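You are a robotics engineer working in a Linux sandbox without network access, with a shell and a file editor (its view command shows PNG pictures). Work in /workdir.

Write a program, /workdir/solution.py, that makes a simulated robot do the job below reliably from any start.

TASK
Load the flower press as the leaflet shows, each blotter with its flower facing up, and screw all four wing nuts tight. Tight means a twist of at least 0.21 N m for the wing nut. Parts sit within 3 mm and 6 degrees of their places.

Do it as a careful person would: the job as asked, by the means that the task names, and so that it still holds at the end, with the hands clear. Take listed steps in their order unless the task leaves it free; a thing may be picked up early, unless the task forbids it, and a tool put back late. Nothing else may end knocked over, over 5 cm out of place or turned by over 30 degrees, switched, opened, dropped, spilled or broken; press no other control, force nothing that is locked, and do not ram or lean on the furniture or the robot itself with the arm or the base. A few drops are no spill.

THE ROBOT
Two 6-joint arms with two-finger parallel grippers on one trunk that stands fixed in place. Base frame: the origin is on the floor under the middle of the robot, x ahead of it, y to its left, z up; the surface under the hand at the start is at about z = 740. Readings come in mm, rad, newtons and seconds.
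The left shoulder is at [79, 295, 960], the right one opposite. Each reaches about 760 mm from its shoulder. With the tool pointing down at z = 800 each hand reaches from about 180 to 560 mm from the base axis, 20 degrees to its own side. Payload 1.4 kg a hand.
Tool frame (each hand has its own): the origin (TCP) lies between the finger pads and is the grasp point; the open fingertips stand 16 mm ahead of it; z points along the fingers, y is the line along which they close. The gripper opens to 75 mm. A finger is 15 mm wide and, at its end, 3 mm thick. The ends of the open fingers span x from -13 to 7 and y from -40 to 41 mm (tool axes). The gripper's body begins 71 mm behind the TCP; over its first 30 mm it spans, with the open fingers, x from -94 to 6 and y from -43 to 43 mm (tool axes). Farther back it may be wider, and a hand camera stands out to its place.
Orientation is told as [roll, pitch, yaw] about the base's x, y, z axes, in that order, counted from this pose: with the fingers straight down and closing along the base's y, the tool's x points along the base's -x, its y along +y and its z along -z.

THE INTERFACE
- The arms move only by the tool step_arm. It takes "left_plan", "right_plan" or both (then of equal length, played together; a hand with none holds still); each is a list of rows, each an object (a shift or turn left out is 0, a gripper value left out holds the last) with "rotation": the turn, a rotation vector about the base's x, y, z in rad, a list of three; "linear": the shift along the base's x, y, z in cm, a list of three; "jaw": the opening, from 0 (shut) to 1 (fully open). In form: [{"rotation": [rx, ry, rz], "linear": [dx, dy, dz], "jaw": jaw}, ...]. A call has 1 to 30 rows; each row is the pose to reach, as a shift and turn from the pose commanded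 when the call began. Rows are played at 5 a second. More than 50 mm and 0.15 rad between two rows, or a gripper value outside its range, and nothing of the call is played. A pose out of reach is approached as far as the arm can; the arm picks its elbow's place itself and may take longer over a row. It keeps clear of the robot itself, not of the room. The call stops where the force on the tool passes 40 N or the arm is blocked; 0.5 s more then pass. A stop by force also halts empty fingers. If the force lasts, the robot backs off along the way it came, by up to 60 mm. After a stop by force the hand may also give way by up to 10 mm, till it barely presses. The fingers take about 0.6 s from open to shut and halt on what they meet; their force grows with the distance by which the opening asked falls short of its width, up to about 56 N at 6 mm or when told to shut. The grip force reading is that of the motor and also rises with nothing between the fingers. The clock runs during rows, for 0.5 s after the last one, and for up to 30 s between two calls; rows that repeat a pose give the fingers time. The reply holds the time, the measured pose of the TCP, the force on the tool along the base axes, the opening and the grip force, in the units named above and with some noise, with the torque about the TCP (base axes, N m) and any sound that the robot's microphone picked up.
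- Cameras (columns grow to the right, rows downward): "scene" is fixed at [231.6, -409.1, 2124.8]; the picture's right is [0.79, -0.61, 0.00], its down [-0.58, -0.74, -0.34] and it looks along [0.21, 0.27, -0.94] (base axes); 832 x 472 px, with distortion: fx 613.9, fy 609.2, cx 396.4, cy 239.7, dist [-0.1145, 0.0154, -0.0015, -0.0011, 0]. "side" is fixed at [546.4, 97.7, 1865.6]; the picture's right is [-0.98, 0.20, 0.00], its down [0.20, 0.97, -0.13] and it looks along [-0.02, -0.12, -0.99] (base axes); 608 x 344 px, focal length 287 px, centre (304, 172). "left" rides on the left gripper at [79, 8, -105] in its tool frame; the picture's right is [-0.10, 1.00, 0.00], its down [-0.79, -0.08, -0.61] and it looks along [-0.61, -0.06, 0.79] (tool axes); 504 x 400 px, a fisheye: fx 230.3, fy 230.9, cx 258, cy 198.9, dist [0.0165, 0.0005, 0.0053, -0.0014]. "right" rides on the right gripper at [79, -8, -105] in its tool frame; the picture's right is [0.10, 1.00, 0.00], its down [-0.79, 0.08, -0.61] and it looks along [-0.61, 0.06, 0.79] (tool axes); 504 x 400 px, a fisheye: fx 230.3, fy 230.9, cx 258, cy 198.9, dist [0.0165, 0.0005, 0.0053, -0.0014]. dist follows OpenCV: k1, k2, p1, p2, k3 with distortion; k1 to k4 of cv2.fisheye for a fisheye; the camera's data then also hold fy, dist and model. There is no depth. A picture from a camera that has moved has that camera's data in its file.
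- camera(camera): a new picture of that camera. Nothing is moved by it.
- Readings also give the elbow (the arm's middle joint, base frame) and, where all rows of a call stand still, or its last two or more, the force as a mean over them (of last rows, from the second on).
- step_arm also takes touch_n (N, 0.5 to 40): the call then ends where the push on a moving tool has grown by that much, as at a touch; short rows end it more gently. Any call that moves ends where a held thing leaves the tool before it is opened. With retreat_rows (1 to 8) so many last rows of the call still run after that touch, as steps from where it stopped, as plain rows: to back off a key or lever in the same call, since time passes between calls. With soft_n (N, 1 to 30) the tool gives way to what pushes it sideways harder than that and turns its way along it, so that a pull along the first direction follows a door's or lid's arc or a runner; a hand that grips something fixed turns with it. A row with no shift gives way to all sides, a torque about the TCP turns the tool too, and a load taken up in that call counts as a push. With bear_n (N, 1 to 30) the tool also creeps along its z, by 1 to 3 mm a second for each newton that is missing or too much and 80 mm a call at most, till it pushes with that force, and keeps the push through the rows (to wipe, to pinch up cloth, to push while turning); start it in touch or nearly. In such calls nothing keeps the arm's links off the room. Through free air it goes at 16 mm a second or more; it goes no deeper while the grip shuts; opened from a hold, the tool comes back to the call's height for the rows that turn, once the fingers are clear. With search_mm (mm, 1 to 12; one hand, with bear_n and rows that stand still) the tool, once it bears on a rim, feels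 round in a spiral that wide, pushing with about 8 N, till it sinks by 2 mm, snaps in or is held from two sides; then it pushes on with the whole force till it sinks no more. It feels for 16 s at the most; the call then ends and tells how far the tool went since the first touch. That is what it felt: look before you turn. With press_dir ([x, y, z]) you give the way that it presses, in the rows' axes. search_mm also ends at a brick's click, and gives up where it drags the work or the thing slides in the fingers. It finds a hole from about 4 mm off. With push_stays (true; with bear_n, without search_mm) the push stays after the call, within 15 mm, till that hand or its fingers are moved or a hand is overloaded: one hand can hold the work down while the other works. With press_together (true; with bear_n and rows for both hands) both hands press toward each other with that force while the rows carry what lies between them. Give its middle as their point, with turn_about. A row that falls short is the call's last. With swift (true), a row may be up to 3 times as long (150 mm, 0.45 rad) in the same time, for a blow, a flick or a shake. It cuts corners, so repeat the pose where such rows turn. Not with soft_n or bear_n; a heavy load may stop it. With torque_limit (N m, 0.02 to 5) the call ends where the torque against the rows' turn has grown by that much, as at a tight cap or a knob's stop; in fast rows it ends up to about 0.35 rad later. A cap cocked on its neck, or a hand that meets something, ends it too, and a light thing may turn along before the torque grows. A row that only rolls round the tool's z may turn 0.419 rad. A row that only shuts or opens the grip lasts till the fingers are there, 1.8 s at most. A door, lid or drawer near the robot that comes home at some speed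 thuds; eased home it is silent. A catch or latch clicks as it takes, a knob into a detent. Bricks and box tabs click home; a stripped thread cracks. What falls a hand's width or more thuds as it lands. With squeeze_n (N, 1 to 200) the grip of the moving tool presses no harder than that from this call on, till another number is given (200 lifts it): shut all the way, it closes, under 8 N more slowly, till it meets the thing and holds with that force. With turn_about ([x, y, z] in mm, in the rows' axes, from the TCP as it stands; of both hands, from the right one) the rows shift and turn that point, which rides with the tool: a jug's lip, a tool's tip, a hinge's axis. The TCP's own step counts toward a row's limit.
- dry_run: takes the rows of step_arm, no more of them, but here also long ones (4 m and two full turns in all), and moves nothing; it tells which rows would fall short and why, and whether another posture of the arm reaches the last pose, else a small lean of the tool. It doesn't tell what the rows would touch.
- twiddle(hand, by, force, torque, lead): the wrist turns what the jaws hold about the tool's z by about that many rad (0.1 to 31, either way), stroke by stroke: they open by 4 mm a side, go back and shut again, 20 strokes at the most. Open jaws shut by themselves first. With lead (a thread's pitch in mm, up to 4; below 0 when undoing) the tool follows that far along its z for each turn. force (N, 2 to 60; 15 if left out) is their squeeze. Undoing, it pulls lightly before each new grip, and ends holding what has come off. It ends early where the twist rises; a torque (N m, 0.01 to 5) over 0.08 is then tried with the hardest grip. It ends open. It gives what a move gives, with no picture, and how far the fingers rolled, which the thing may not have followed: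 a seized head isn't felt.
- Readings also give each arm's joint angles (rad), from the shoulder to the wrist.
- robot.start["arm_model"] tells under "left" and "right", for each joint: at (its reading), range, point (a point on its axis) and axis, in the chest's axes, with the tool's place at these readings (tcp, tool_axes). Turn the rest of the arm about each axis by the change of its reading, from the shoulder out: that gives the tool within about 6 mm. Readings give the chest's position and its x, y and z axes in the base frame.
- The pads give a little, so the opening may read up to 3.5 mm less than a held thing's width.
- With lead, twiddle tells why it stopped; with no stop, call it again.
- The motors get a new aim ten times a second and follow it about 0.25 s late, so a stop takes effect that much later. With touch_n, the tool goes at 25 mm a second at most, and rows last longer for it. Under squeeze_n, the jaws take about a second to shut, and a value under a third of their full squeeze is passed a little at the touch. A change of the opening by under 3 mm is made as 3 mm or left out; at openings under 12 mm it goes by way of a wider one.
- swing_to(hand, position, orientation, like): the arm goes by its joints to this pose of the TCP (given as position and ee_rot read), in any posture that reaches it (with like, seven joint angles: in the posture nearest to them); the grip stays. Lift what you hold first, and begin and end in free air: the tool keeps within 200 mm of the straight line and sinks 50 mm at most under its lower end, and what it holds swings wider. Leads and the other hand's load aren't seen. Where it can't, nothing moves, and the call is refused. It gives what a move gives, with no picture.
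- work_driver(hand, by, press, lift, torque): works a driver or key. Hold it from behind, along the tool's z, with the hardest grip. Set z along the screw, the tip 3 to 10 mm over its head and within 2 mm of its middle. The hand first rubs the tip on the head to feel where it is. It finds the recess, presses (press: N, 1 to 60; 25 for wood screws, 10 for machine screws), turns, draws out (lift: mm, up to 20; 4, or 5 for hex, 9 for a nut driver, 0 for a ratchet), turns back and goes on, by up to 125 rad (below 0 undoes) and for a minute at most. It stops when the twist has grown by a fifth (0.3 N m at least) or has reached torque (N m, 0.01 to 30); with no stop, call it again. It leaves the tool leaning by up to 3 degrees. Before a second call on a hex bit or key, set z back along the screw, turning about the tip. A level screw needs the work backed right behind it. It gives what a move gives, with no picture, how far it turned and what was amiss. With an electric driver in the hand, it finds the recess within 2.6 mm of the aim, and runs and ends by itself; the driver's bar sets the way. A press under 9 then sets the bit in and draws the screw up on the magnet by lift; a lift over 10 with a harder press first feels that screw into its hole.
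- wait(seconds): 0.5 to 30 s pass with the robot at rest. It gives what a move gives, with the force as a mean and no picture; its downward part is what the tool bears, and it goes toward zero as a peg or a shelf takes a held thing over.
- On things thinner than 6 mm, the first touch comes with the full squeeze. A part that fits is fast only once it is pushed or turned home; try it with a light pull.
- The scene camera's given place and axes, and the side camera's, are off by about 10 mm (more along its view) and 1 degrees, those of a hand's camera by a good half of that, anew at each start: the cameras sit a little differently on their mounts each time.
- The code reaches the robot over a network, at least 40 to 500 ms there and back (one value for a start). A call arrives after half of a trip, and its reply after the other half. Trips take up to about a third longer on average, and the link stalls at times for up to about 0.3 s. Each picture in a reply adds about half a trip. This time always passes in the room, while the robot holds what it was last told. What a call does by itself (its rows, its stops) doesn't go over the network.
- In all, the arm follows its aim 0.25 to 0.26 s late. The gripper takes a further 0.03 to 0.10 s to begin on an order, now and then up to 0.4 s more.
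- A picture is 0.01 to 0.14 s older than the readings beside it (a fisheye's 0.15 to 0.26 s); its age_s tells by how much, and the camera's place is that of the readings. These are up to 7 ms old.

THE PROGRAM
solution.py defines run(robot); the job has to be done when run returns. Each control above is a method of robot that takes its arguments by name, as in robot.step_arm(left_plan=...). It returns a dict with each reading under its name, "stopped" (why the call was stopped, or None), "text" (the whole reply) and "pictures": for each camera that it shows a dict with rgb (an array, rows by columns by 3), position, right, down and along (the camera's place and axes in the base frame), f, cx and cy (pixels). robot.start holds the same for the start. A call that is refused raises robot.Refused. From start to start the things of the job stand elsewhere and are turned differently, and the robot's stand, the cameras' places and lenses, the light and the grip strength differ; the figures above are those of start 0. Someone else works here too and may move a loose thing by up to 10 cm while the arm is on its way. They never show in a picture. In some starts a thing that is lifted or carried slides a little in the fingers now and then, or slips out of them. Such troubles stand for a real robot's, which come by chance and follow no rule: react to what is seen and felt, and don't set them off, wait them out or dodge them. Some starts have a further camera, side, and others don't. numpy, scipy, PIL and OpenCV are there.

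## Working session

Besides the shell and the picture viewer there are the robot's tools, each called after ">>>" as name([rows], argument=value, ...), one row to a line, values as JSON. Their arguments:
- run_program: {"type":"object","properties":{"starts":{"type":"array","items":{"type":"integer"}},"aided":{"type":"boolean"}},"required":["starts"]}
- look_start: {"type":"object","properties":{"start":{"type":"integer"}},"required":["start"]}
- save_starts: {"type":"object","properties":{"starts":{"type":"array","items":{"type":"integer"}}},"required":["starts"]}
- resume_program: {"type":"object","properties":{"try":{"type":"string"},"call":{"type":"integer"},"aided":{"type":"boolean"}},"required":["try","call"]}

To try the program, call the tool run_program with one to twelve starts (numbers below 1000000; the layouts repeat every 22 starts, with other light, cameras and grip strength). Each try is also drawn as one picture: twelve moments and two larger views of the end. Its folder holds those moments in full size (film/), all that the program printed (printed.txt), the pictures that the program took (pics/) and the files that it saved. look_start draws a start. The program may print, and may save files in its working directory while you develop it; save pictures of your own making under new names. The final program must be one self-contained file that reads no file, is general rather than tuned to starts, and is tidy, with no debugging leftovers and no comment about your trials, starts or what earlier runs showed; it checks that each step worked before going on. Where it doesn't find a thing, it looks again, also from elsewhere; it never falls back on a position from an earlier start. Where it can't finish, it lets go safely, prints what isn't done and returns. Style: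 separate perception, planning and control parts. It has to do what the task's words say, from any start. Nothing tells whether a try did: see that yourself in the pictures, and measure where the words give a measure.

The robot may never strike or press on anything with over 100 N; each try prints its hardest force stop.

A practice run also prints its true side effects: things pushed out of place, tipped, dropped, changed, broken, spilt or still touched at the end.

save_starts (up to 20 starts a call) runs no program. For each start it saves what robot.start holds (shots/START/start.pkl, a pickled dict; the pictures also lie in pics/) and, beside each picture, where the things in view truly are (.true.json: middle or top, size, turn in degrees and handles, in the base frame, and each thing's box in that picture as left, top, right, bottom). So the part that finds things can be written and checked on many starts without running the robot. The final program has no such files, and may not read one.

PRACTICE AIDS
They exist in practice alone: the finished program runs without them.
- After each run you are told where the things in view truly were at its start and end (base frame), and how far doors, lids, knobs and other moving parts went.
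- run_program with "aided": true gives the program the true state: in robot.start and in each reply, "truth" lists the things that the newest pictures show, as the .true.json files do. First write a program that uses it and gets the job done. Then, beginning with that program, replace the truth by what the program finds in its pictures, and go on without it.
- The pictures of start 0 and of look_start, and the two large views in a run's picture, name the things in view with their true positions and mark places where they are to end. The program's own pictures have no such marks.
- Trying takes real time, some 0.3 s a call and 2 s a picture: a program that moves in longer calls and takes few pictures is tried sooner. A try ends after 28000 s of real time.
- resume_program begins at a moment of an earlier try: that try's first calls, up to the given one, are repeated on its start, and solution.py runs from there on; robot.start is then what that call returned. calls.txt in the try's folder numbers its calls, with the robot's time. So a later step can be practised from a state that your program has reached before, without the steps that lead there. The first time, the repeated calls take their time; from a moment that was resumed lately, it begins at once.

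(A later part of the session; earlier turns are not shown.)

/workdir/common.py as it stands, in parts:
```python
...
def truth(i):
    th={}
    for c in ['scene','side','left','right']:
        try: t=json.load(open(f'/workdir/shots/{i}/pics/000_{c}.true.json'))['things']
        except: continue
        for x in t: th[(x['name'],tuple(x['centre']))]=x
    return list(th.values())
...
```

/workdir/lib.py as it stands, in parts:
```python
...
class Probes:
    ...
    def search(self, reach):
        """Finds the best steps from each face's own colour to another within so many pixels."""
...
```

```bash
cd /workdir && cat tr.py ss.py stub.sh harness.py; python tr.py 036_start149 385 425 | cut -c1-260
```

```text
# tr.py run a b [filter]: compact trace
import sys,glob,re
f=glob.glob('/workdir/runs/'+sys.argv[1]+'*')[0]+'/trace.txt'; a,b=int(sys.argv[2]),int(sys.argv[3]); flt=sys.argv[4] if len(sys.argv)>4 else None
for l in open(f):
    m=re.match(r'#(\d+) ',l)
    if not m or not a<=int(m[1])<=b or (flt and not re.search(flt,l)): continue
    l=re.sub(r'\S*>(\w+>\w+)',r'\1',l); l=re.sub(r' +',' ',l); l=re.sub(r' [\d.]+s$','',l.rstrip()); l=re.sub(r'; the commanded pose.*','',l); l=re.sub(r'-0\.0\b','0',l); l=l.replace('.0,',',').replace('.0]',']')
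    print(l[1:210])
# contact sheet of snapshots: ss.py run n1 n2 ... | a-b
import sys,glob,cv2,numpy as np,os
run=glob.glob('/workdir/runs/'+sys.argv[1]+'*')[0]; have=sorted(int(os.path.basename(f)[:4]) for f in glob.glob(run+'/s/*.jpg')); ns=[]
for a in sys.argv[2:]:
    if '-' in a: lo,hi=map(int,a.split('-')); ns+=[n for n in have if lo<=n<=hi]
    else: ns.append(int(a))
ims=[cv2.imread(run+'/s/%04d.jpg'%n) for n in ns]; k=2 if len(ims)<=4 else 3 if len(ims)<=9 else 4
while len(ims)%k: ims.append(ims[0]*0)
im=np.vstack([np.hstack(ims[i:i+k]) for i in range(0,len(ims),k)]); s=min(1,1600/im.shape[1])
cv2.imwrite('/workdir/v/a.png',cv2.resize(im,None,fx=s,fy=s,interpolation=cv2.INTER_AREA)); print(ns)
#!/bin/bash
# usage: stub.sh "resume='021_start7/c/0100',stop='washer'"
cd /workdir && python build.py && cat > solution.py <<F
import os, sys
os.environ['OMP_NUM_THREADS']='1'
sys.path.insert(0,'/workdir')
import harness
def run(robot): harness.run(robot,$1)
F
python -c "import harness"
"""dev harness: trace, snapshots, checkpoints. solution.py = stub that calls harness.run"""
import sys, os, pickle, time, traceback, json
sys.path.insert(0,'/workdir')
import lib
from dev import *
T0=time.time(); TR=None; R=None; JOB=None; CFG={}
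def log(*a):
    TR.write('#%d '%R.n+' '.join(str(x) for x in a)+'\n'); TR.flush()
def where():
    return '>'.join(f.name for f in traceback.extract_stack() if f.filename.endswith('lib.py') and f.name not in('run','carry_out','look','play','glide','<lambda>','_see'))
def ints(v): return '['+','.join('%.0f'%x for x in v)+']'
def f1(v): return '['+','.join('%.1f'%x for x in np.ravel(v))+']'
class Rec:
    def __init__(self,robot):
        self.r=robot; self.start=robot.start; self.Refused=robot.Refused; self.n=0; self.last=robot.start; self.lastpic={}; self.clock=0
    def __reduce__(self): return (int,())
    def __getattr__(self,k):
        f=getattr(self.r,k)
        def g(**kw):
            if time.time()-T0>CFG.get('real',9000) or self.clock>CFG.get('sim',4500) or os.path.exists('/workdir/STOP'): log('TIMEOUT'); raise Stop()
            try: rep=f(**kw)
            except self.Refused as e:
                self.n+=1; log('REFUSED',e,where()); raise
            self.n+=1; self.clock=rep.get('clock',self.clock)
            if k=='camera': self.lastpic=rep; return rep
            self.last=rep
            extra=[l for l in rep['text'].split('\n') if not l.startswith(('left','right','chest','clock','head'))]
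            extra+=[v for k2,v in rep.items() if 'out of reach' in k2]
            h='left' if 'left_plan' in kw else 'right'
            log('   mv',h[0],len(kw.get(h+'_plan',[])),f1(rep[h+'_position']),'w%.1f'%rep[h+'_width'],'F',ints(rep[h+'_force']),'T%.2f'%rep[h+'_torque'][2],where(),*(['!!',rep.get('stopped'),extra] if extra or rep.get('stopped') else []))
            return rep
        return g
ABS=[]
_abs=Scene.absorb
def absorb(self,view,arm,bodies,*a):
    r=_abs(self,view,arm,bodies,*a); c='a' if len(bodies)>len(self.riding_on(self.base)) or not bodies else bodies[0].kind[0]; ABS.append((c.upper() if r>=(a[0] if a else .4) else c)+('%d'%(r*100) if c=='a' else '')); return r
Scene.absorb=absorb
def light(sc):
    ix={m:i for i,m in enumerate(sc.members)}
    return sc.covariance[np.triu_indices(len(sc.covariance))],[{k:(ix.get(v) if k=='carrier' else v) for k,v in vars(m).items() if k not in('boxes','edges','parts','points') or isinstance(m,Arm)} for m in sc.members]
_look=Hand.look
def look(self,seek=()):
    sc=self.scene; before=set(sc.known()); t=time.process_time()
    pickle.dump(light(sc),open('c/l%04d.pkl'%(R.n+1),'wb')); ref=min(sc.known() or [self],key=lambda b:np.linalg.norm(b.pose[:3,3]-self.pose[:3,3])+1e3*(b is self.held)); p0=inverse(ref.pose)@self.pose; del ABS[:]
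    _look(self,seek)
    inn=twist_between(p0,inverse(ref.pose)@self.pose)
    now=set(sc.known()); truth=R.lastpic.get('truth')
    s='look %s %s'%(self.name[0],where())+''.join(' +'+b.kind+ints(b.position) for b in now-before)+''.join(' -'+b.kind+ints(b.position) for b in before-now)
    s+=' | '+' '.join('%s%.2f'%(b.kind[:3],b.support) for b in sc.known() if b.seen>10 and (b.support<0.5 or b is sc.base or b is self.held))
    b=self.held
    if b is not None: s+=' | held '+f1(b.local[:3,3])
    if b is not None and b is not sc.base and sc.base.found and np.linalg.norm(b.position-sc.base.position)<130:
        loc=inverse(sc.base.pose)@b.pose; s+=' rel '+f1(loc[:3,3])+' lean%.0f'%np.degrees(lean_of(loc))
        if truth:
            tb=versus(sc.base,truth); tt=versus(b,truth)
            if tb and tt:
                B=level_pose(*(np.array(tb[0]['centre'])-[0,0,34]),np.radians(tb[0]['yaw'])); B=B@level_pose(0,0,0,np.pi/2*round(wrap(yaw_of(sc.base.pose)-yaw_of(B))/(np.pi/2)))
                s+=' true '+f1(apply(inverse(B),tt[0]['centre']))+' tilt%.0f'%tt[0]['tilt']
    log(s,'inn%.1f/%.1f'%(np.linalg.norm(inn[:3]),57.3*np.linalg.norm(inn[3:])),''.join(ABS),'%.1fs'%(time.process_time()-t))
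    self.view.blockers=sc.blockers(); im=draw(self.view,sc.known(),1.5); cv2.putText(im,'%d %s'%(R.n,where()[-50:]),(6,20),0,0.55,(255,255,255),2)
    cv2.imwrite('s/%04d.jpg'%R.n,im,[cv2.IMWRITE_JPEG_QUALITY,85])
    if truth: open('truth.jsonl','a').write(json.dumps([R.n,[(t['name'],t['centre'],t['yaw'],t['tilt']) for t in truth]])+'\n')
Hand.look=look
_desc=Hand.descend
def desc(self,goal,*a,**k):
    l0=self.lag.copy(); z0=self.pose[2,3]; _desc(self,goal,*a,**k); log('   desc',self.name[0],'from %.0f'%(z0-goal[2,3]),'miss',f1(twist_between(goal,self.pose)*[1,1,1,57.3,57.3,57.3]),'used',f1(l0[:3]),'lag',f1(twist_between(self.reading,self.commanded)[:3]))
Hand.descend=desc
_si=Setback.__init__
def sinit(self,*a): _si(self,*a); log('SETBACK',*a,where())
Setback.__init__=sinit
_pick=Handler.pick
def pick(self,g):
    log('PICK',g.body.kind,ints(g.body.position),'lean%.0f'%np.degrees(lean_of(g.body.pose)),'L' if g.arm is self.scene.arms['left'] else 'R','pitch%.2f along%d lift%.1f firm%.2f slack%d width%.1f ahead%.0f head%.2f'%(g.pitch,g.along,g.lift,g.firmness,g.slack,g.width,g.ahead,heading_of(g.pose)),'HUB'*int(g.by_hub),'gr'*int(g.grounded))
    return _pick(self,g)
Handler.pick=pick
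_put=Handler.put_down
def put(self,hand,*a):
    b=hand.held; so=hand.set_opening
    def so2(*x,**k):
        log('PUT',b.kind,f1(b.position),'lean%.0f roll%.0f pitch%.2f yaw%.2f tilt%.2f'%(np.degrees(lean_of(b.pose)),np.degrees(np.arcsin(b.pose[2,1])),np.arcsin(-hand.pose[2,0]),heading_of(hand.pose),np.arcsin(hand.pose[2,1])),'low%.1f tips%.1f'%(apply(b.pose,b.points)[:,2].min(),fingertip_height(hand.pose))); return so(*x,**k)
    hand.set_opening=so2
    try: return _put(self,hand,*a)
    finally: del hand.set_opening
Handler.put_down=put
_push=Handler.push
def push(self,b,arm,poses,shift):
    log('PUSH',b.kind,ints(b.position),ints(shift),[round(float(fingertip_height(p))) for p in poses]); return _push(self,b,arm,poses,shift)
Handler.push=push
_insp=Scout.inspect
def insp(self,b):
    _insp(self,b); log('INSPECT',b.kind,f1(b.position),'lean%.0f roll%.0f sup%.2f'%(np.degrees(lean_of(b.pose)),np.degrees(np.arcsin(b.pose[2,1])),b.support))
Scout.inspect=insp
_cal=Hand.calibrate_camera
def cal(self):
    n=self.arm.mount; s=_cal(self); log('CAL',self.name,'%.2f'%s,f1(twist_between(n,self.arm.mount)*[1,1,1,57.3,57.3,57.3])); return s
Hand.calibrate_camera=cal
class Stop(BaseException): pass
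class Steps(list):
    def pop(self,i):
        r=list.pop(self,i); checkpoint(); return r
def checkpoint():
    j=JOB
    if not j.to_do: return
    views=[h.view for h in j.crew.hands]; tr=j.troubles; j.troubles=None
    for h in j.crew.hands: h.view=None
    pickle.dump((R.n,j),open('c/%04d.pkl'%R.n,'wb')); j.troubles=tr
    for h,v in zip(j.crew.hands,views): h.view=v
    log('STEP',j.to_do[0][0],'t=%d real=%d cpu=%d'%(R.clock,time.time()-T0,time.process_time()))
    if CFG.get('stop') and CFG['stop'] in j.to_do[0][0]: raise Stop()
def run(robot,**cfg):
    global TR,R,JOB
    CFG.update(cfg); os.makedirs('s',exist_ok=True); os.makedirs('c',exist_ok=True)
    TR=open('trace.txt','w'); R=Rec(robot); t0=time.time()
    if cfg.get('resume'):
        R.n,JOB=pickle.load(open('/workdir/runs/'+cfg['resume']+'.pkl','rb')); JOB.troubles=(Setback,robot.Refused)
        for h in JOB.crew.hands: h.robot=R; h.take_in(robot.start)
    else:
        JOB=Job(R); JOB.to_do=Steps(JOB.to_do)
    if cfg.get('tries'): JOB.TRIES=cfg['tries']
    try:
        if cfg.get('script'): cfg['script'](JOB,R,log)
        else: JOB.carry_out()
        del JOB.to_do[1:]; JOB.finish()
    except Stop: print('stopped on purpose')
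    except Exception: print(traceback.format_exc()[-1200:]); log('CRASH',traceback.format_exc())
    print('calls',R.n,'clock %d real %d'%(R.clock,time.time()-t0))
385 mv l 7 [417.1,86.9,827] w17.1 F [1,-0,1] T0.02 thread>descend
385 desc l from 22 miss [-0.4,-0.4,-1.2,0.2,0,-0.1] used [-1.3,0.8,-3.5] lag [-0.9,1.2,-2.2]
386 look l thread>gaps | bas0.61 pin0.21 boa0.49 was0.96 | held [-1.5,-0.2,10.4] rel [57.7,-44.1,78.8] lean0 true [57,-44,79] tilt1 inn0.3/0.1 A75
387 mv l 6 [416.7,87.4,819.5] w17.1 F [-1,0,-0] T0.00 thread>descend
387 desc l from 7 miss [-0.6,0.4,-0.6,0.2,0.1,0] used [-0.9,1.2,-2.2] lag [-0.2,0.9,-1.5]
388 look l thread>gaps | bas0.59 pin0.17 was0.89 | held [-1.5,-0.2,10.4] rel [57.3,-43.9,71.3] lean0 true [57,-43,71] tilt1 inn0.3/0.0 A74
389 mv l 7 [417.8,86.6,810.5] w17.1 F [2,-0,3] T0.02 thread>descend
389 desc l from 11 miss [0.4,-0.6,2.4,0.1,-0.3,0] used [-0.5,1,-1.8] lag [-0.9,1.8,-4.1]
390 look l thread>gaps | bas0.58 pin0.16 boa0.50 was0.91 | held [-1.4,-0.2,10.4] rel [58.6,-44.5,62.5] lean0 true [58,-44,63] tilt2 inn0.2/0.0 A75
391 mv l 2 [418.3,87.4,810.7] w28.9 F [1,-1,2] T0.02 _let_slide>set_opening
392 mv l 6 [416,88.9,836] w28.9 F [1,-1,-1] T-0.02 _let_slide>shift
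393 look l _let_slide>confirm | bas0.64 pin0.18 inn0.2/0.1 A74
393 STEP put the near right washer on t=710 real=1059 cpu=90
393 PICK washer [466,278,754] lean0 L pitch-0.06 along0 lift0.0 firm1.00 slack13 width17.6 ahead0 head0.00
394 mv l 14 [457.9,276.7,828.2] w28.9 F [0,1,1] T-0.01 travel>move
395 look l _load>pick | bas0.65 pur0.21 nut0.29 inn1.5/0.2 A68n
396 mv l 7 [457.6,276.8,795.5] w28.9 F [-2,-0,-1] T0.02 pick>descend
396 desc l from 32 miss [-0.4,2.6,-0.8,0.1,0,0.2] used [-0.7,1.5,-1.8] lag [-0.5,-1,-1]
397 look l _load>pick | bas0.68 fel0.04 nut0.27 inn0.3/0.0 A68n
398 mv l 7 [457.8,274.9,781.6] w28.9 F [-2,1,0] T-0.01 settle>descend
398 desc l from 15 miss [0.2,1.8,1,0.1,0.2,0] used [-0.5,-1,-1] lag [-0.6,-1.7,-2.1]
399 mv l 7 [458.6,273.5,769.3] w28.9 F [-1,1,0] T-0.03 settle>descend
399 desc l from 15 miss [1,0.5,2.8,0.1,0.1,-0.1] used [-0.5,-1.4,-1.6] lag [-1.5,-1.7,-4.4]
400 mv l 9 [459.2,272.3,767.4] w28.9 F [0,0,1] T-0.04 settle>descend
400 desc l from 3 miss [1.6,-0.7,0.9,0.1,0,-0.1] used [-1.1,-1.6,-3.3] lag [-2.7,-0.8,-4.2]
401 mv l 9 [457.7,272.9,765.6] w28.9 F [-1,-0,0] T0.01 settle>descend
401 desc l from 1 miss [0,-0.4,-1,0.1,0.1,-0.1] used [-2.1,-1.1,-3.8] lag [-2.1,-1,-2.9]
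402 look l _load>pick | bas0.68 fel0.02 nut0.30 inn1.1/0.1 A64n
403 mv l 2 [456,272.4,763.5] w7.2 F [-1,0,1] T-0.03 pick>set_opening
403 SETBACK the fingers didn't get hold of the washer _load>pick
404 mv l 4 [456,272.6,763.5] w7.2 F [-1,0,-0] T-0.03 free_hands>_withdraw
405 mv l 2 [456.1,272.8,763.5] w17.5 F [1,0,-1] T0.01 _withdraw>set_opening
406 mv l 12 [454.4,273.3,860.2] w17.5 F [-1,0,-1] T0.01 rise>move
406 PICK washer [466,278,754] lean0 L pitch0.30 along0 lift0.0 firm1.00 slack13 width17.6 ahead0 head-0.26
407 mv l 11 [454.4,276.2,823.6] w30.4 F [-0,0,1] T0.00 travel>move
408 look l _load>pick | bas0.64 fel0.04 pur0.14 was0.16 nut0.45 was0.36 inn1.1/0.1 A65w
409 look l _load>pick | bas0.64 fel0.03 pur0.16 was0.16 nut0.46 inn0.2/0.0 A65w
409 SETBACK the washer isn't where it should be _load>pick
410 mv l 4 [453.6,276.3,823.6] w30.4 F [1,0,-0] T0.02 free_hands>_withdraw
411 mv l 2 [453.3,276.4,823.6] w40.3 F [1,0,-0] T0.01 _withdraw>set_opening
412 mv l 6 [451.8,276,856.1] w40.3 F [-1,1,-1] T0.02 rise>move
413 mv l 10 [458.2,275.9,875.3] w74.9 F [-1,0,-0] T-0.02 travel>move
414 look l find>look_at | bas0.69 pur0.43 nut0.28 inn0.6/0.1 A68n
415 mv l 8 [499,273.3,873.1] w74.9 F [-4,0,-0] T-0.04 travel>move
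416 look l find>look_at | bas0.66 pur0.36 nut0.43 inn0.7/0.0 A70
417 mv l 11 [397.6,273.4,870.4] w74.9 F [2,-1,-0] T0.01 travel>move
418 look l find>look_at | bas0.70 nut0.44 inn0.3/0.1 A72
419 mv l 17 [339.1,15.1,877.2] w74.9 F [0,0,0] T-0.03 travel>move
420 look l find>look_at | bas0.62 pin0.11 inn1.4/0.2 A67
421 mv l 9 [433.3,18.1,873.7] w74.9 F [1,0,-0] T0.04 travel>move
422 look l find>look_at | bas0.61 pin0.07 boa0.49 inn1.4/0.1 A72
423 mv l 12 [411.1,237.9,871.6] w74.9 F [1,-1,-0] T0.02 travel>move
424 look l find>look_at | bas0.66 boa0.47 inn0.5/0.1 A70
425 mv l 11 [503.9,238.5,874] w74.9 F [-3,-1,1] T0.01 travel>move
```

```bash
cd /workdir && python ss.py 036_start149 395 397 402 408; python tr.py 036_start152 304 322 | cut -c1-200
```

```text
[395, 397, 402, 408]
304 mv r 2 [367.3,92.5,803.2] w57.8 F [-0,-0,-0] T0.00 _let_slide>set_opening
305 mv r 7 [366.7,92,840.9] w57.8 F [1,1,-0] T0.00 _let_slide>shift
306 look r _let_slide>confirm | bas0.50 fel0.07 inn0.4/0.1 A63
306 STEP put the far left washer on t=549 real=808 cpu=64
306 PICK washer [465,277,754] lean0 L pitch-0.06 along0 lift0.0 firm1.00 slack13 width17.6 ahead0 head-0.00
307 mv r 29 [313.4,-383.7,927.2] w57.8 F [2,-0,-0] T0.00 travel>move
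308 mv l 13 [469.6,277.3,827.3] w30.8 F [-0,-0,0] T-0.05 travel>move
309 look l _load>pick | bas0.60 pin0.28 yel0.36 nut0.42 nut0.18 inn0.8/0.1 A70
310 mv l 7 [469.3,273.6,796] w30.8 F [1,1,0] T-0.03 pick>descend
310 desc l from 33 miss [0.5,1.4,2.1,0.3,-0.3,0] used [-0.4,-1,-0.7] lag [-0.9,-2.3,-2.8]
311 look l _load>pick | bas0.61 fel0.22 yel0.35 inn0.3/0.0 A72
312 mv l 8 [467.9,271.1,777.6] w30.8 F [1,0,0] T-0.02 settle>descend
312 desc l from 18 miss [-0.8,-0.8,-0.3,0.1,0.2,0.1] used [-0.9,-2.3,-2.8] lag [-0.2,-1.5,-2.5]
313 mv l 7 [468.2,271.4,764] w30.8 F [-1,-0,-0] T-0.03 settle>descend
313 desc l from 14 miss [-0.5,-0.7,0.1,0.1,0.2,0] used [-0.5,-1.8,-2.6] lag [0,-1.3,-2.7]
314 look l _load>pick | bas0.68 fel0.29 nut0.41 was0.46 inn0.5/0.0 A72
315 mv l 2 [468.7,271.1,762.7] w7.6 F [0,-0,0] T0.01 pick>set_opening
315 SETBACK the fingers didn't get hold of the washer _load>pick
316 mv l 4 [468.5,271.6,762.9] w7.2 F [0,-0,0] T0.02 free_hands>_withdraw
317 mv l 2 [468.5,271.7,762.9] w17.5 F [-1,-0,-1] T0.00 _withdraw>set_opening
318 mv l 12 [466.5,272.3,859.2] w17.5 F [0,0,-2] T0.01 rise>move
318 PICK washer [465,277,754] lean0 L pitch0.30 along0 lift0.0 firm1.00 slack13 width17.6 ahead0 head-0.26
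319 mv l 11 [465.1,275.4,827.5] w30.4 F [-0,0,1] T0.04 travel>move
320 look l _load>pick | bas0.65 fel0.16 yel0.27 was0.09 nut0.19 was0.43 inn2.5/0.2 A65w
321 look l _load>pick | bas0.65 fel0.17 yel0.30 was0.09 nut0.18 was0.39 inn0.4/0.0 A65w
321 SETBACK the washer isn't where it should be _load>pick
322 mv l 4 [465.4,275.4,827.7] w30.4 F [0,-1,-0] T-0.03 free_hands>_withdraw
```

View /workdir/v/a.png

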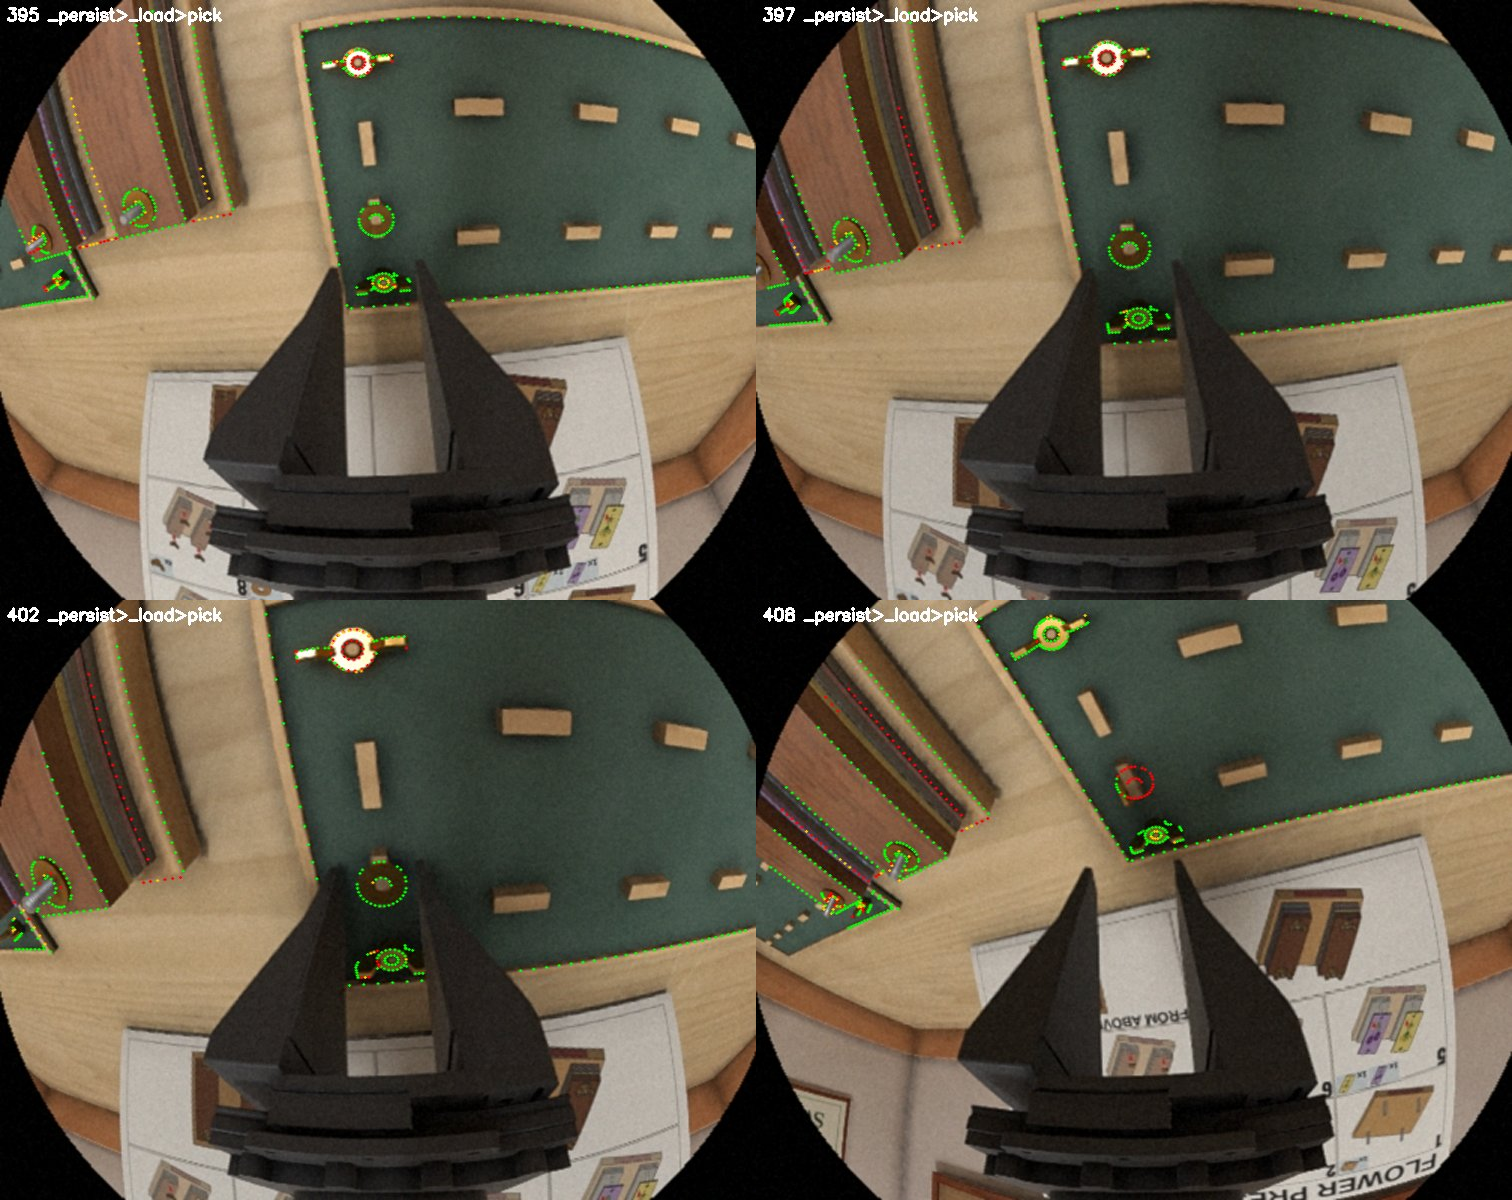

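```bash
cd /workdir && cat zoom.py | head -20; ls runs/036_start149/pics | head -5; cat src/p1_model.py | sed -n 1,140p; python - <<'E'
import json
for r,a,b in (('149',390,412),('152',306,322)):
    for l in open(f'/workdir/runs/036_start{r}/truth.jsonl'):
        n,t=json.loads(l)
        if a<=n<=b: print(r,n,[(x[0],x[1],x[2],x[3]) for x in t if 'washer' in x[0] and abs(x[1][1])>200])
E
```

```text
# zoom.py run x,y,z n1 n2 ...  : crops round a point, with the brass estimate (as before the next look) drawn
from off import *
def crop(view,point,half=26,size=330,bodies=(),txt=''):
    c=view.project(np.array(point,float)); r=half*view.focal[0]/np.linalg.norm(view.eye-point); s=size/(2*r)
    M=np.array([[s,0,size/2-s*c[0]],[0,s,size/2-s*c[1]]]); im=cv2.warpAffine(np.clip(view.rgb*1.25,0,255).astype(np.uint8)[...,::-1].copy(),M,(size,size),flags=cv2.INTER_CUBIC)
    for kind,pose,col in bodies:
        for part in BRASS_PARTS[kind]:
            p=view.project(apply(pose,part))*s+M[:,2]; cv2.polylines(im,[cv2.convexHull(np.round(p*8).astype(np.int32))],True,col,1,cv2.LINE_AA,3)
    cv2.putText(im,txt,(4,14),0,0.45,(255,255,255),1); return im
def after(r,n):
    sc,fd,arm,view=before(r,n); fd.observe(view,arm); view.pose=arm.pose@arm.mount; return sc,fd,arm,view
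if __name__=='__main__':
    r=sys.argv[1]; P=np.array(eval(sys.argv[2]),float); ims=[]
    for n in map(int,sys.argv[3:]):
        sc,fd,arm,view=after(r,n); ims.append(crop(view,P,bodies=[(b.kind,b.pose,(0,255,0)) for b in sc.known(*BRASS)],txt='%d d%.0f'%(n,np.linalg.norm(view.eye-P))))
    sheet(ims,min(len(ims),4))
000_left.json
000_left.png
000_right.json
000_right.png
000_scene.json
# ======================================================================================
# The kit and the hand: shapes, colours and the leaflet's recipe
# ======================================================================================

# The layers from the bottom up, for the left and for the right stack.
LAYERS = (("felt", "felt"), ("pink", "blue"), ("felt", "felt"), ("yellow", "purple"), ("board", "board"))
PLATES = ("felt", "board", "yellow", "pink", "purple", "blue")
BRASS = ("washer", "nut")
INVENTORY = ("tray", "tray", "base") + sum(LAYERS, ()) + BRASS * 4

TABLE_Z = 740.0
PLATE_LENGTH, PLATE_WIDTH, HOLE_X, HOLE_RADIUS = 140.0, 46.0, 58.0, 3.6
THICKNESS = {"felt": 6.0, "board": 12.0, "yellow": 4.0, "pink": 4.0, "purple": 4.0, "blue": 4.0, "washer": 2.0}
BASE_LENGTH, BASE_WIDTH, BASE_HEIGHT = 160.0, 150.0, 22.0
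STUD_Y, STUD_RADIUS, STUD_TOP = 44.0, 2.9, 68.0
WASHER_RADIUS, WASHER_BORE = 9.0, 3.5
HUB_RADIUS, HUB_HEIGHT, NUT_BORE, WING_THICKNESS, WING_TIP_Z = 6.4, 8.0, 3.0, 2.8, 4.0
WING_OUTLINE = np.array([(5.5, -5.5), (10.5, -3.5), (14.3, 0.0), (15.5, 4.0), (14.7, 8.0), (9.2, 8.0), (5.5, 1.5)])
NUT_REST_LEANS = (0.0, 1.57, 2.13)
TRAY_X, TRAY_Y, TRAY_RIM, TRAY_FLOOR, TRAY_HEIGHT, TRAY_REST = 80.0, 187.5, 5.0, 5.0, 9.0, 13.0
# The table stands between two walls. Hands and joints go so far beyond a tray's middle, or the robot's while that isn't known.
ROOM_PAST_TRAY, LEAST_SIDE_ROOM = 272.0, 440.0
SMALL_PARTS_Y, PLATE_SEATS_Y, RISER_X = -162.5, -107.5 + 66.0 * np.arange(5), 35.0
PEGS_X = {"washer": (-20.0, 20.0), "nut": (-60.0, 60.0)}

# Colours as multiples of the table's, which cancels the light and the camera's cast.
COLOURS = {"felt": (0.70, 0.80, 1.02), "board": (0.67, 0.54, 0.51), "yellow": (1.10, 1.17, 0.99),
           "pink": (1.05, 0.96, 1.33), "purple": (0.86, 0.86, 1.47), "blue": (0.78, 1.04, 1.57),
           "wood": (1.05, 1.01, 0.99), "lining": (0.27, 0.38, 0.42), "steel": (0.66, 0.72, 0.89),
           "hub": (0.72, 0.56, 0.30), "finger": (0.22, 0.24, 0.27)}

# A finger at levels along the tool's z: x of its back, and its thickness. Its front is flat.
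FINGER_Z = np.array([16.0, 13.0, 8.0, 0.0, -10.0, -20.0, -30.0, -40.0, -50.0, -60.0, -70.0])
FINGER_BACK = np.array([-5.8, -8.3, -13.1, -19.2, -25.4, -31.9, -38.2, -45.9, -52.0, -58.0, -64.0])
FINGER_THICKNESS = np.array([2.6, 3.3, 4.1, 5.5, 7.2, 11.1, 15.3, 19.5, 23.5, 25.4, 26.0])
FINGER_FRONT, FINGER_TIP, FULL_OPENING = 6.8, 16.0, 75.0
# The fingertips touch a little beyond the end of the outline that the camera sees.
FINGER_REACH = 18.3


def finger_at(levels):
    """The x of a finger's back, and its thickness, at these levels."""
    return tuple(np.interp(-levels, -FINGER_Z, values) for values in (FINGER_BACK, FINGER_THICKNESS))


def hand_boxes(opening):
    """Boxes, in the tool frame, that enclose the fingers and the gripper's body."""
    boxes = [box((-94, 7), (-52, 52), (-160, -68))]
    for side, level in itertools.product((-1, 1), range(len(FINGER_Z) - 1)):
        inner = side * opening / 2
        boxes.append(box((FINGER_BACK[level + 1], FINGER_FRONT), (inner, inner + side * FINGER_THICKNESS[level + 1]),
                         FINGER_Z[level:level + 2]))
    return np.array(boxes)


class Edges:
    """Points on the borders of level faces, each with the way out of its face."""

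    def __init__(self, points, outward, colour, needs_wall=False):
        self.points, self.outward = np.asarray(points, float), np.asarray(outward, float)
        self.colour, self.needs_wall = colour, needs_wall

    @classmethod
    def rectangle(cls, half_x, half_y, z, colour, sense=1, step=4.0, **options):
        points, outward = [], []
        for axis, (reach, span) in enumerate([(half_x, half_y), (half_y, half_x)]):
            for side, along in itertools.product((-1, 1), np.linspace(2.5 - span, span - 2.5, int(2 * span / step))):
                points.append([side * reach, along, z] if axis == 0 else [along, side * reach, z])
                outward.append(np.eye(3)[axis] * side * sense)
        return cls(points, outward, colour, **options)

    @classmethod
    def circle(cls, x, z, radius, colour, sense=1, count=12):
        angles = np.arange(count) * 2 * np.pi / count
        ring = np.stack([np.cos(angles), np.sin(angles), 0 * angles], 1)
        return cls(ring * radius + [x, 0, z], ring * sense, colour)


def stud_tip(stack, end):
    """Tip of a stud in the base's frame; stack is +1 for the left one, end +1 for the far one."""
    return np.array([end * HOLE_X, stack * STUD_Y, STUD_TOP])


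STUDS = ((1, 1), (1, -1), (-1, 1), (-1, -1))


def cylinder(radius, low, high):
    return np.vstack([Edges.circle(0, z, radius, "brass", count=24).points for z in (low, high)])


# The corners of the brass things' convex parts. A nut's origin is the top of its hub; its wings lie along y.
BRASS_PARTS = {"washer": [cylinder(WASHER_RADIUS, -THICKNESS["washer"] / 2, THICKNESS["washer"] / 2)],
               "nut": [cylinder(HUB_RADIUS, -HUB_HEIGHT, 0.0)]
               + [np.array([[face * WING_THICKNESS / 2, side * y, z] for face in (-1, 1) for y, z in WING_OUTLINE])
                  for side in (-1, 1)]}


def underside(kind):
    """How far a part reaches below its origin."""
    return HUB_HEIGHT if kind == "nut" else THICKNESS[kind] / 2


def holes_of(kind):
    """Where the studs enter a part, in its own frame."""
    return np.array([[x, 0, -underside(kind)] for x in ((-HOLE_X, HOLE_X) if kind in PLATES else (0,))])


def shape_of(kind):
    """Boxes and edges of a thing. Trays and the base have their origin on the table, plates in the middle."""
    if kind == "tray":
        x, y, z = TRAY_X + TRAY_RIM, TRAY_Y + TRAY_RIM, (0, TRAY_HEIGHT)
        boxes = [box((-x, x), (-y, y), (0, TRAY_FLOOR))]
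        boxes += [box((s * TRAY_X, s * x), (-y, y), z) for s in (-1, 1)]
        boxes += [box((-x, x), (s * TRAY_Y, s * y), z) for s in (-1, 1)]
        posts = [(peg, SMALL_PARTS_Y, 1.5, 1.5, TRAY_REST + 2) for peg in PEGS_X["washer"]]
        posts += [(peg, SMALL_PARTS_Y, 1.5, 1.5, TRAY_REST - 2) for peg in PEGS_X["nut"]]
        posts += [(peg, SMALL_PARTS_Y, 12, 3, TRAY_REST) for peg in PEGS_X["washer"]]
        posts += [(s * RISER_X, seat, 4, 13, TRAY_REST) for s in (-1, 1) for seat in PLATE_SEATS_Y]
        boxes += [box((a - da, a + da), (b - db, b + db), (0, top)) for a, b, da, db, top in posts]
        edges = [Edges.rectangle(TRAY_X, TRAY_Y, TRAY_HEIGHT, "wood", -1, 7.0),
                 Edges.rectangle(x, y, TRAY_HEIGHT, "wood", 1, 7.0, needs_wall=True)]
    elif kind == "base":
        x, y = BASE_LENGTH / 2, BASE_WIDTH / 2
        boxes = [box((-x, x), (-y, y), (0, BASE_HEIGHT))]
        boxes += [box(tip[0] + np.array([-2, 2]), tip[1] + np.array([-2, 2]), (BASE_HEIGHT, STUD_TOP))
                  for tip in itertools.starmap(stud_tip, STUDS)]
        edges = [Edges.rectangle(x, y, BASE_HEIGHT, "wood")]
    elif kind == "washer":
        z = underside(kind)
        boxes = [box((-7.5, 7.5), (-4.5, 4.5), (-z, z)), box((-4.5, 4.5), (-7.5, 7.5), (-z, z))]
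        edges = [Edges.circle(0, z, WASHER_RADIUS, "brass", count=32), Edges.circle(0, z, WASHER_BORE, "brass", -1)]
    elif kind == "nut":
        boxes = [box((-5, 5), (-4, 4), (-HUB_HEIGHT, 0)), box((-4, 4), (-5, 5), (-HUB_HEIGHT, 0))]
        boxes += [box((-1.2, 1.2), (side * 8, side * 14.5), (-2, 7.5)) for side in (-1, 1)]
        edges = [Edges.circle(0, 0, HUB_RADIUS, "hub", count=20), Edges.circle(0, 0, NUT_BORE, "hub", -1)]
    else:
        x, y, z = PLATE_LENGTH / 2, PLATE_WIDTH / 2, underside(kind)
        boxes = [box((-x, x), (-y, y), (-z, z))]
        edges = [Edges.rectangle(x, y, z, kind)]
        edges += [Edges.circle(end * HOLE_X, z, HOLE_RADIUS, kind, -1) for end in (-1, 1)]
149 390 [('brass washer', [458.0, 275.0, 754.0], -90.0, 0)]
149 393 [('brass washer', [458.0, 275.0, 754.0], -90.0, 0)]
149 395 [('brass washer', [458.0, 275.0, 754.0], -90.0, 0)]
149 397 [('brass washer', [458.0, 275.0, 754.0], -90.0, 0)]
149 402 [('brass washer', [458.0, 275.0, 754.0], -90.0, 0)]
149 408 [('brass washer', [461.0, 270.0, 753.0], 180.0, 90)]
149 409 [('brass washer', [461.0, 270.0, 753.0], 180.0, 90)]
152 306 [('brass washer', [468.0, 275.0, 754.0], -90.0, 0), ('brass washer', [508.0, 275.0, 754.0], -90.0, 0)]
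152 309 [('brass washer', [468.0, 275.0, 754.0], -90.0, 0), ('brass washer', [508.0, 275.0, 754.0], -90.0, 0)]
152 311 [('brass washer', [468.0, 275.0, 754.0], -90.0, 0), ('brass washer', [508.0, 275.0, 754.0], -90.0, 0)]
152 314 [('brass washer', [468.0, 275.0, 754.0], -90.0, 0), ('brass washer', [508.0, 275.0, 754.0], -90.0, 0)]
152 320 [('brass washer', [471.0, 270.0, 753.0], -180.0, 90), ('brass washer', [508.0, 274.0, 754.0], -90.0, 0)]
152 321 [('brass washer', [471.0, 270.0, 753.0], -180.0, 90), ('brass washer', [508.0, 274.0, 754.0], -90.0, 0)]
```

```bash
cd /workdir && cat off.py; cat > wp.py <<'E'
import glob,re,sys
for d in sorted(sum([glob.glob('/workdir/runs/'+a+'*') for a in sys.argv[1:]],[])):
    try: L=open(d+'/trace.txt').read().split('\n')
    except Exception: continue
    for i,l in enumerate(L):
        if 'PICK washer' in l:
            s=d.split('/')[-1][:3]+'/'+d.split('start')[-1]+' '+re.sub(r'PICK washer | along0|firm\S+ | width\S+','',l); miss=''
            for m in L[i+1:i+40]:
                if ' desc ' in m: miss=re.search(r'miss \[([^,]*,[^,]*,[^,]*)',m)[1]
                if 'pick>set_opening' in m and ' w=' not in s: s+=' miss '+miss+' w='+re.search(r' w([\d.]+)',m)[1]
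                if 'held' in m and 'look' in m: s+=' '+re.search(r'held \S+',m)[0]; break
                if 'SETBACK' in m: s+=' FAIL '+m[14:50]; break
            print(s)
E
python wp.py 036; OMP_NUM_THREADS=1 python zoom.py 036_start149 466,276,753 397 402 408 414 416 418 424
```

```text
"""offline: rebuild scene/finder as they stood before a look"""
import glob,json,os,sys,time
from dev import *
def rundir(r): return glob.glob('/workdir/runs/'+r+'*')[0]
def looks(r): return sorted(int(os.path.basename(f)[1:5]) for f in glob.glob(rundir(r)+'/c/l*.pkl'))
def cams(r): return [int(l.split()[0]) for l in open(rundir(r)+'/calls.txt') if 'camera' in l]
def picture(r,n):
    d=rundir(r); fs=sorted((f for f in glob.glob(d+'/pics/*.png') if not os.path.basename(f).startswith('000')),key=lambda f:int(os.path.basename(f).split('_')[0]))
    f=fs[cams(r).index(n)]; p=json.load(open(f[:-4]+'.json')); p['rgb']=cv2.imread(f)[...,::-1]; return p,os.path.basename(f).split('_')[1][:-4]
START=pickle.load(open('/workdir/shots/8/start.pkl','rb'))
def before(r,n):
    sc=Scene(START); tri,ms=pickle.load(open(rundir(r)+'/c/l%04d.pkl'%n,'rb'))[:2]
    C=np.zeros(sc.covariance.shape); C[np.triu_indices(len(C))]=tri; sc.covariance=C+np.triu(C,1).T
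    for m,d in zip(sc.members,ms):
        for k,v in d.items(): setattr(m,k,(None if v is None else sc.members[v]) if k=='carrier' else v)
    for m in sc.inventory: m.boxes,m.edges=shape_of(m.kind)
    fd=Finder(sc); fd.linked=True; p,h=picture(r,n); arm=sc.arms[h]
    return sc,fd,arm,sc.view_from(arm,p)
def truth(r,n):
    for l in open(rundir(r)+'/truth.jsonl'):
        k,T=json.loads(l)
        if k==n: return [dict(name=a,centre=np.array(b),yaw=c,tilt=d) for a,b,c,d in T]
def sup(sc): return ' '.join('%s%.2f'%(b.kind[:2],b.support) for b in sc.known() if b.seen>10)
036/137 #321 [515,172,754] lean0 L pitch0.06 lift0.0 slack13 ahead0 head0.00   miss 0.6,-0.1,-0.3 w=17.1 held [-1.6,-0.1,9.8]
036/137 #344 [511,-95,754] lean0 R pitch0.18 lift0.0 slack13 ahead0 head-0.00   miss 0.5,0.3,-0.8 w=17.1 held [-0.9,0.2,10.3]
036/137 #371 [551,-91,754] lean0 R pitch0.30 lift0.0 slack13 ahead0 head-0.00   miss -0.2,-0.1,-0.7 w=17.1 held [-0.7,0.2,11.9]
036/137 #405 [556,172,754] lean0 L pitch0.18 lift0.0 slack13 ahead0 head-0.00   miss -0.6,-0.3,-1.1 w=17.1 held [-2.0,-0.2,11.3]
036/138 #334 [536,126,754] lean0 L pitch0.18 lift0.0 slack13 ahead0 head-0.00   miss -0.7,0.2,-0.8 w=17.3 held [-0.8,0.1,10.5]
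036/138 #360 [577,127,754] lean0 L pitch0.42 lift0.0 slack13 ahead0 head-0.00   miss 1.1,0.4,0.6 w=17.3 held [-0.2,0.1,11.7]
036/138 #383 [521,-144,754] lean0 R pitch0.06 lift0.0 slack13 ahead0 head0.00   miss 0.2,-0.2,0.6 w=17.3 held [-0.2,0.1,13.2]
036/138 #410 [561,-144,754] lean0 R pitch0.30 lift0.0 slack13 ahead0 head0.00   miss 0.0,-1.0,0.3 w=17.3 held [-0.7,0.0,12.9]
036/139 #319 [524,74,754] lean0 L pitch0.18 lift0.0 slack13 ahead0 head0.00   miss -0.8,-0.4,0.4 w=17.1 held [-2.3,-0.0,10.7]
036/139 #344 [564,74,754] lean0 L pitch0.30 lift0.0 slack13 ahead0 head-0.26   miss 0.0,0.6,-0.3 w=16.4 held [-1.6,0.1,11.2]
036/139 #369 [510,-188,754] lean0 R pitch0.06 lift0.0 slack13 ahead0 head0.00   miss 1.0,0.1,-0.4 w=17.5 held [-0.9,-0.1,10.8]
036/139 #401 [551,-189,754] lean0 R pitch0.18 lift0.0 slack13 ahead0 head0.00   miss -0.0,1.0,1.0 w=17.1 held [-2.8,0.4,12.3]
036/139 #446 [305,-195,741] lean1 R pitch0.06 lift4.4 slack13 ahead4 head0.52  gr miss -1.0,-0.4,3.2 w=16.1 held [3.8,0.1,17.6]
036/140 #316 [512,123,754] lean0 L pitch0.06 lift0.0 slack13 ahead0 head-0.01   miss 1.0,-0.3,1.1 w=17.1 held [-1.6,-0.0,11.8]
036/140 #355 [553,123,754] lean0 L pitch0.30 lift0.0 slack13 ahead0 head-0.01   miss 0.3,0.8,0.6 w=17.4 held [-0.9,-0.0,11.7]
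036/140 #379 [546,-145,754] lean0 R pitch0.18 lift0.0 slack13 ahead0 head-0.26   miss 0.0,0.0,1.0 w=17.1 held [-0.1,0.1,13.0]
036/140 #402 [586,-151,754] lean0 R pitch0.42 lift0.0 slack13 ahead0 head0.00   miss -0.3,-0.4,-0.2 w=17.1 held [-0.7,-0.0,11.4]
036/142 #310 [516,-37,754] lean0 R pitch0.18 lift0.0 slack13 ahead0 head0.00   miss -0.4,-0.3,-1.1 w=17.1 held [-1.8,0.1,12.1]
036/142 #351 [557,-34,754] lean0 R pitch0.42 lift0.0 slack13 ahead0 head0.00   miss -0.4,-0.7,-0.5 w=17.2 held [-0.7,-0.1,11.4]
036/142 #373 [519,224,754] lean0 L pitch0.06 lift0.0 slack13 ahead0 head0.01   miss 0.8,-0.5,0.9 w=17.2 held [0.2,0.0,12.2]
036/142 #397 [559,224,754] lean0 L pitch0.18 lift0.0 slack13 ahead0 head0.01   miss -0.2,-0.4,0.3 w=17.2 held [-2.3,-0.2,11.6]
036/143 #342 [427,271,754] lean0 L pitch0.06 lift0.0 slack13 ahead0 head-0.00   miss -1.0,0.2,-0.0 w=17.3 held [-1.7,-0.1,10.9]
036/143 #367 [467,271,754] lean0 L pitch-0.06 lift0.0 slack13 ahead0 head-0.00   miss 0.1,0.5,0.1 w=17.3 held [-0.9,-0.0,11.0]
036/143 #391 [425,1,754] lean0 L pitch0.06 lift0.0 slack13 ahead0 head-0.00   miss -0.0,0.2,-0.4 w=17.3 held [-0.5,-0.1,10.7]
036/143 #413 [465,0,754] lean0 L pitch0.18 lift0.0 slack13 ahead0 head-0.00   miss 0.6,-0.2,-1.1 w=17.3 held [-0.2,-0.0,10.4]
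036/144 #310 [520,275,754] lean0 L pitch0.06 lift0.0 slack13 ahead0 head-0.00   miss 0.1,-0.3,0.3 w=17.3 held [-1.0,-0.1,10.0]
036/144 #339 [496,6,754] lean0 L pitch0.30 lift0.0 slack13 ahead0 head0.00   miss -0.2,0.2,0.4 w=17.3 held [-1.1,-0.9,10.9]
036/144 #361 [536,4,754] lean0 L pitch0.42 lift0.0 slack13 ahead0 head0.00   miss -0.1,-0.1,-0.5 w=17.3 held [-1.2,0.1,11.9]
036/144 #387 [560,275,754] lean0 L pitch0.18 lift0.0 slack13 ahead0 head-0.00   miss 0.1,0.2,-0.9 w=17.3 held [-0.8,-0.1,11.8]
036/149 #322 [426,278,754] lean0 L pitch-0.06 lift0.0 slack13 ahead0 head0.00   miss 1.2,0.4,-0.5 w=17.1 held [0.3,0.1,10.7]
036/149 #345 [396,10,754] lean0 L pitch0.06 lift0.0 slack13 ahead0 head0.00   miss -0.1,0.0,0.8 w=17.1 held [-1.8,-0.2,11.4]
036/149 #371 [436,10,754] lean0 L pitch0.06 lift0.0 slack13 ahead0 head0.00   miss 0.0,-0.3,-0.2 w=17.1 held [-1.5,-0.1,10.2]
036/149 #393 [466,278,754] lean0 L pitch-0.06 lift0.0 slack13 ahead0 head0.00   miss 0.0,-0.4,-1.0 w=7.2 FAIL he fingers didn't get hold of the wa
036/149 #406 [466,278,754] lean0 L pitch0.30 lift0.0 slack13 ahead0 head-0.26   FAIL he washer isn't where it should be _
036/149 #1167 [467,273,754] lean0 L pitch-0.54 lift3.0 slack13 ahead-5 head1.57  gr FAIL the washer isn't where it should be 
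036/150 #319 [514,223,754] lean0 L pitch0.06 lift0.0 slack13 ahead0 head-0.00   miss -0.4,0.4,-0.7 w=17.4 held [-1.4,-0.0,11.4]
036/150 #342 [495,-48,754] lean0 R pitch0.18 lift0.0 slack13 ahead0 head-0.00   miss 0.2,-0.4,-0.6 w=17.3 held [-0.0,0.3,10.4]
036/150 #365 [535,-45,754] lean0 R pitch0.30 lift0.0 slack13 ahead0 head0.26   miss 0.7,0.3,0.8 w=16.9 held [0.2,-0.8,10.5]
036/150 #393 [554,223,754] lean0 L pitch0.18 lift0.0 slack13 ahead0 head-0.00   miss 0.5,-0.0,0.2 w=17.3 held [-1.3,-0.1,11.1]
036/151 #328 [527,17,754] lean0 L pitch0.42 lift0.0 slack13 ahead0 head0.01   miss -0.8,0.3,-1.4 w=17.1 held [-2.7,-0.0,11.7]
036/151 #355 [567,15,754] lean0 L pitch0.54 lift0.0 slack13 ahead0 head0.01   miss -0.4,-0.4,-0.8 w=17.1 held [-1.2,0.0,12.3]
036/151 #378 [526,276,754] lean0 L pitch0.06 lift0.0 slack13 ahead0 head0.01   miss 0.6,-1.0,1.0 w=17.1 held [0.7,0.1,13.6]
036/151 #401 [567,278,754] lean0 L pitch0.30 lift0.0 slack13 ahead0 head0.01   miss 0.2,0.9,0.0 w=17.1 held [-1.9,-0.0,11.0]
036/152 #306 [465,277,754] lean0 L pitch-0.06 lift0.0 slack13 ahead0 head-0.00   miss -0.5,-0.7,0.1 w=7.6 FAIL he fingers didn't get hold of the wa
036/152 #318 [465,277,754] lean0 L pitch0.30 lift0.0 slack13 ahead0 head-0.26   FAIL he washer isn't where it should be _
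036/152 #324 [505,276,754] lean0 L pitch0.06 lift0.0 slack13 ahead0 head-0.00   miss 0.7,0.5,-0.3 w=17.5 held [0.3,-0.1,10.3]
036/152 #352 [455,11,754] lean0 L pitch0.06 lift0.0 slack13 ahead0 head0.00   miss 0.7,-0.7,0.2 w=17.1 held [-0.7,0.1,11.4]
036/152 #374 [495,10,754] lean0 L pitch0.30 lift0.0 slack13 ahead0 head0.00   miss -0.3,-0.1,-0.3 w=17.1 held [-1.1,0.0,11.4]
036/153 #328 [510,9,754] lean0 L pitch0.30 lift0.0 slack13 ahead0 head0.00   miss 1.0,0.8,1.2 w=17.2 held [0.3,-0.1,11.1]
036/153 #350 [551,9,754] lean0 L pitch0.42 lift0.0 slack13 ahead0 head-0.26   miss 0.9,0.1,-0.6 w=16.6 held [-0.2,-0.0,11.0]
036/153 #383 [508,280,754] lean0 L pitch-0.06 lift0.0 slack13 ahead0 head-0.01   miss -0.1,-0.2,0.5 w=17.2 held [-1.4,-0.2,12.8]
036/153 #482 [548,280,754] lean0 L pitch0.18 lift0.0 slack13 ahead0 head-0.01   miss -0.3,0.7,-1.0 w=17.2 held [-1.0,-0.1,11.9]
```

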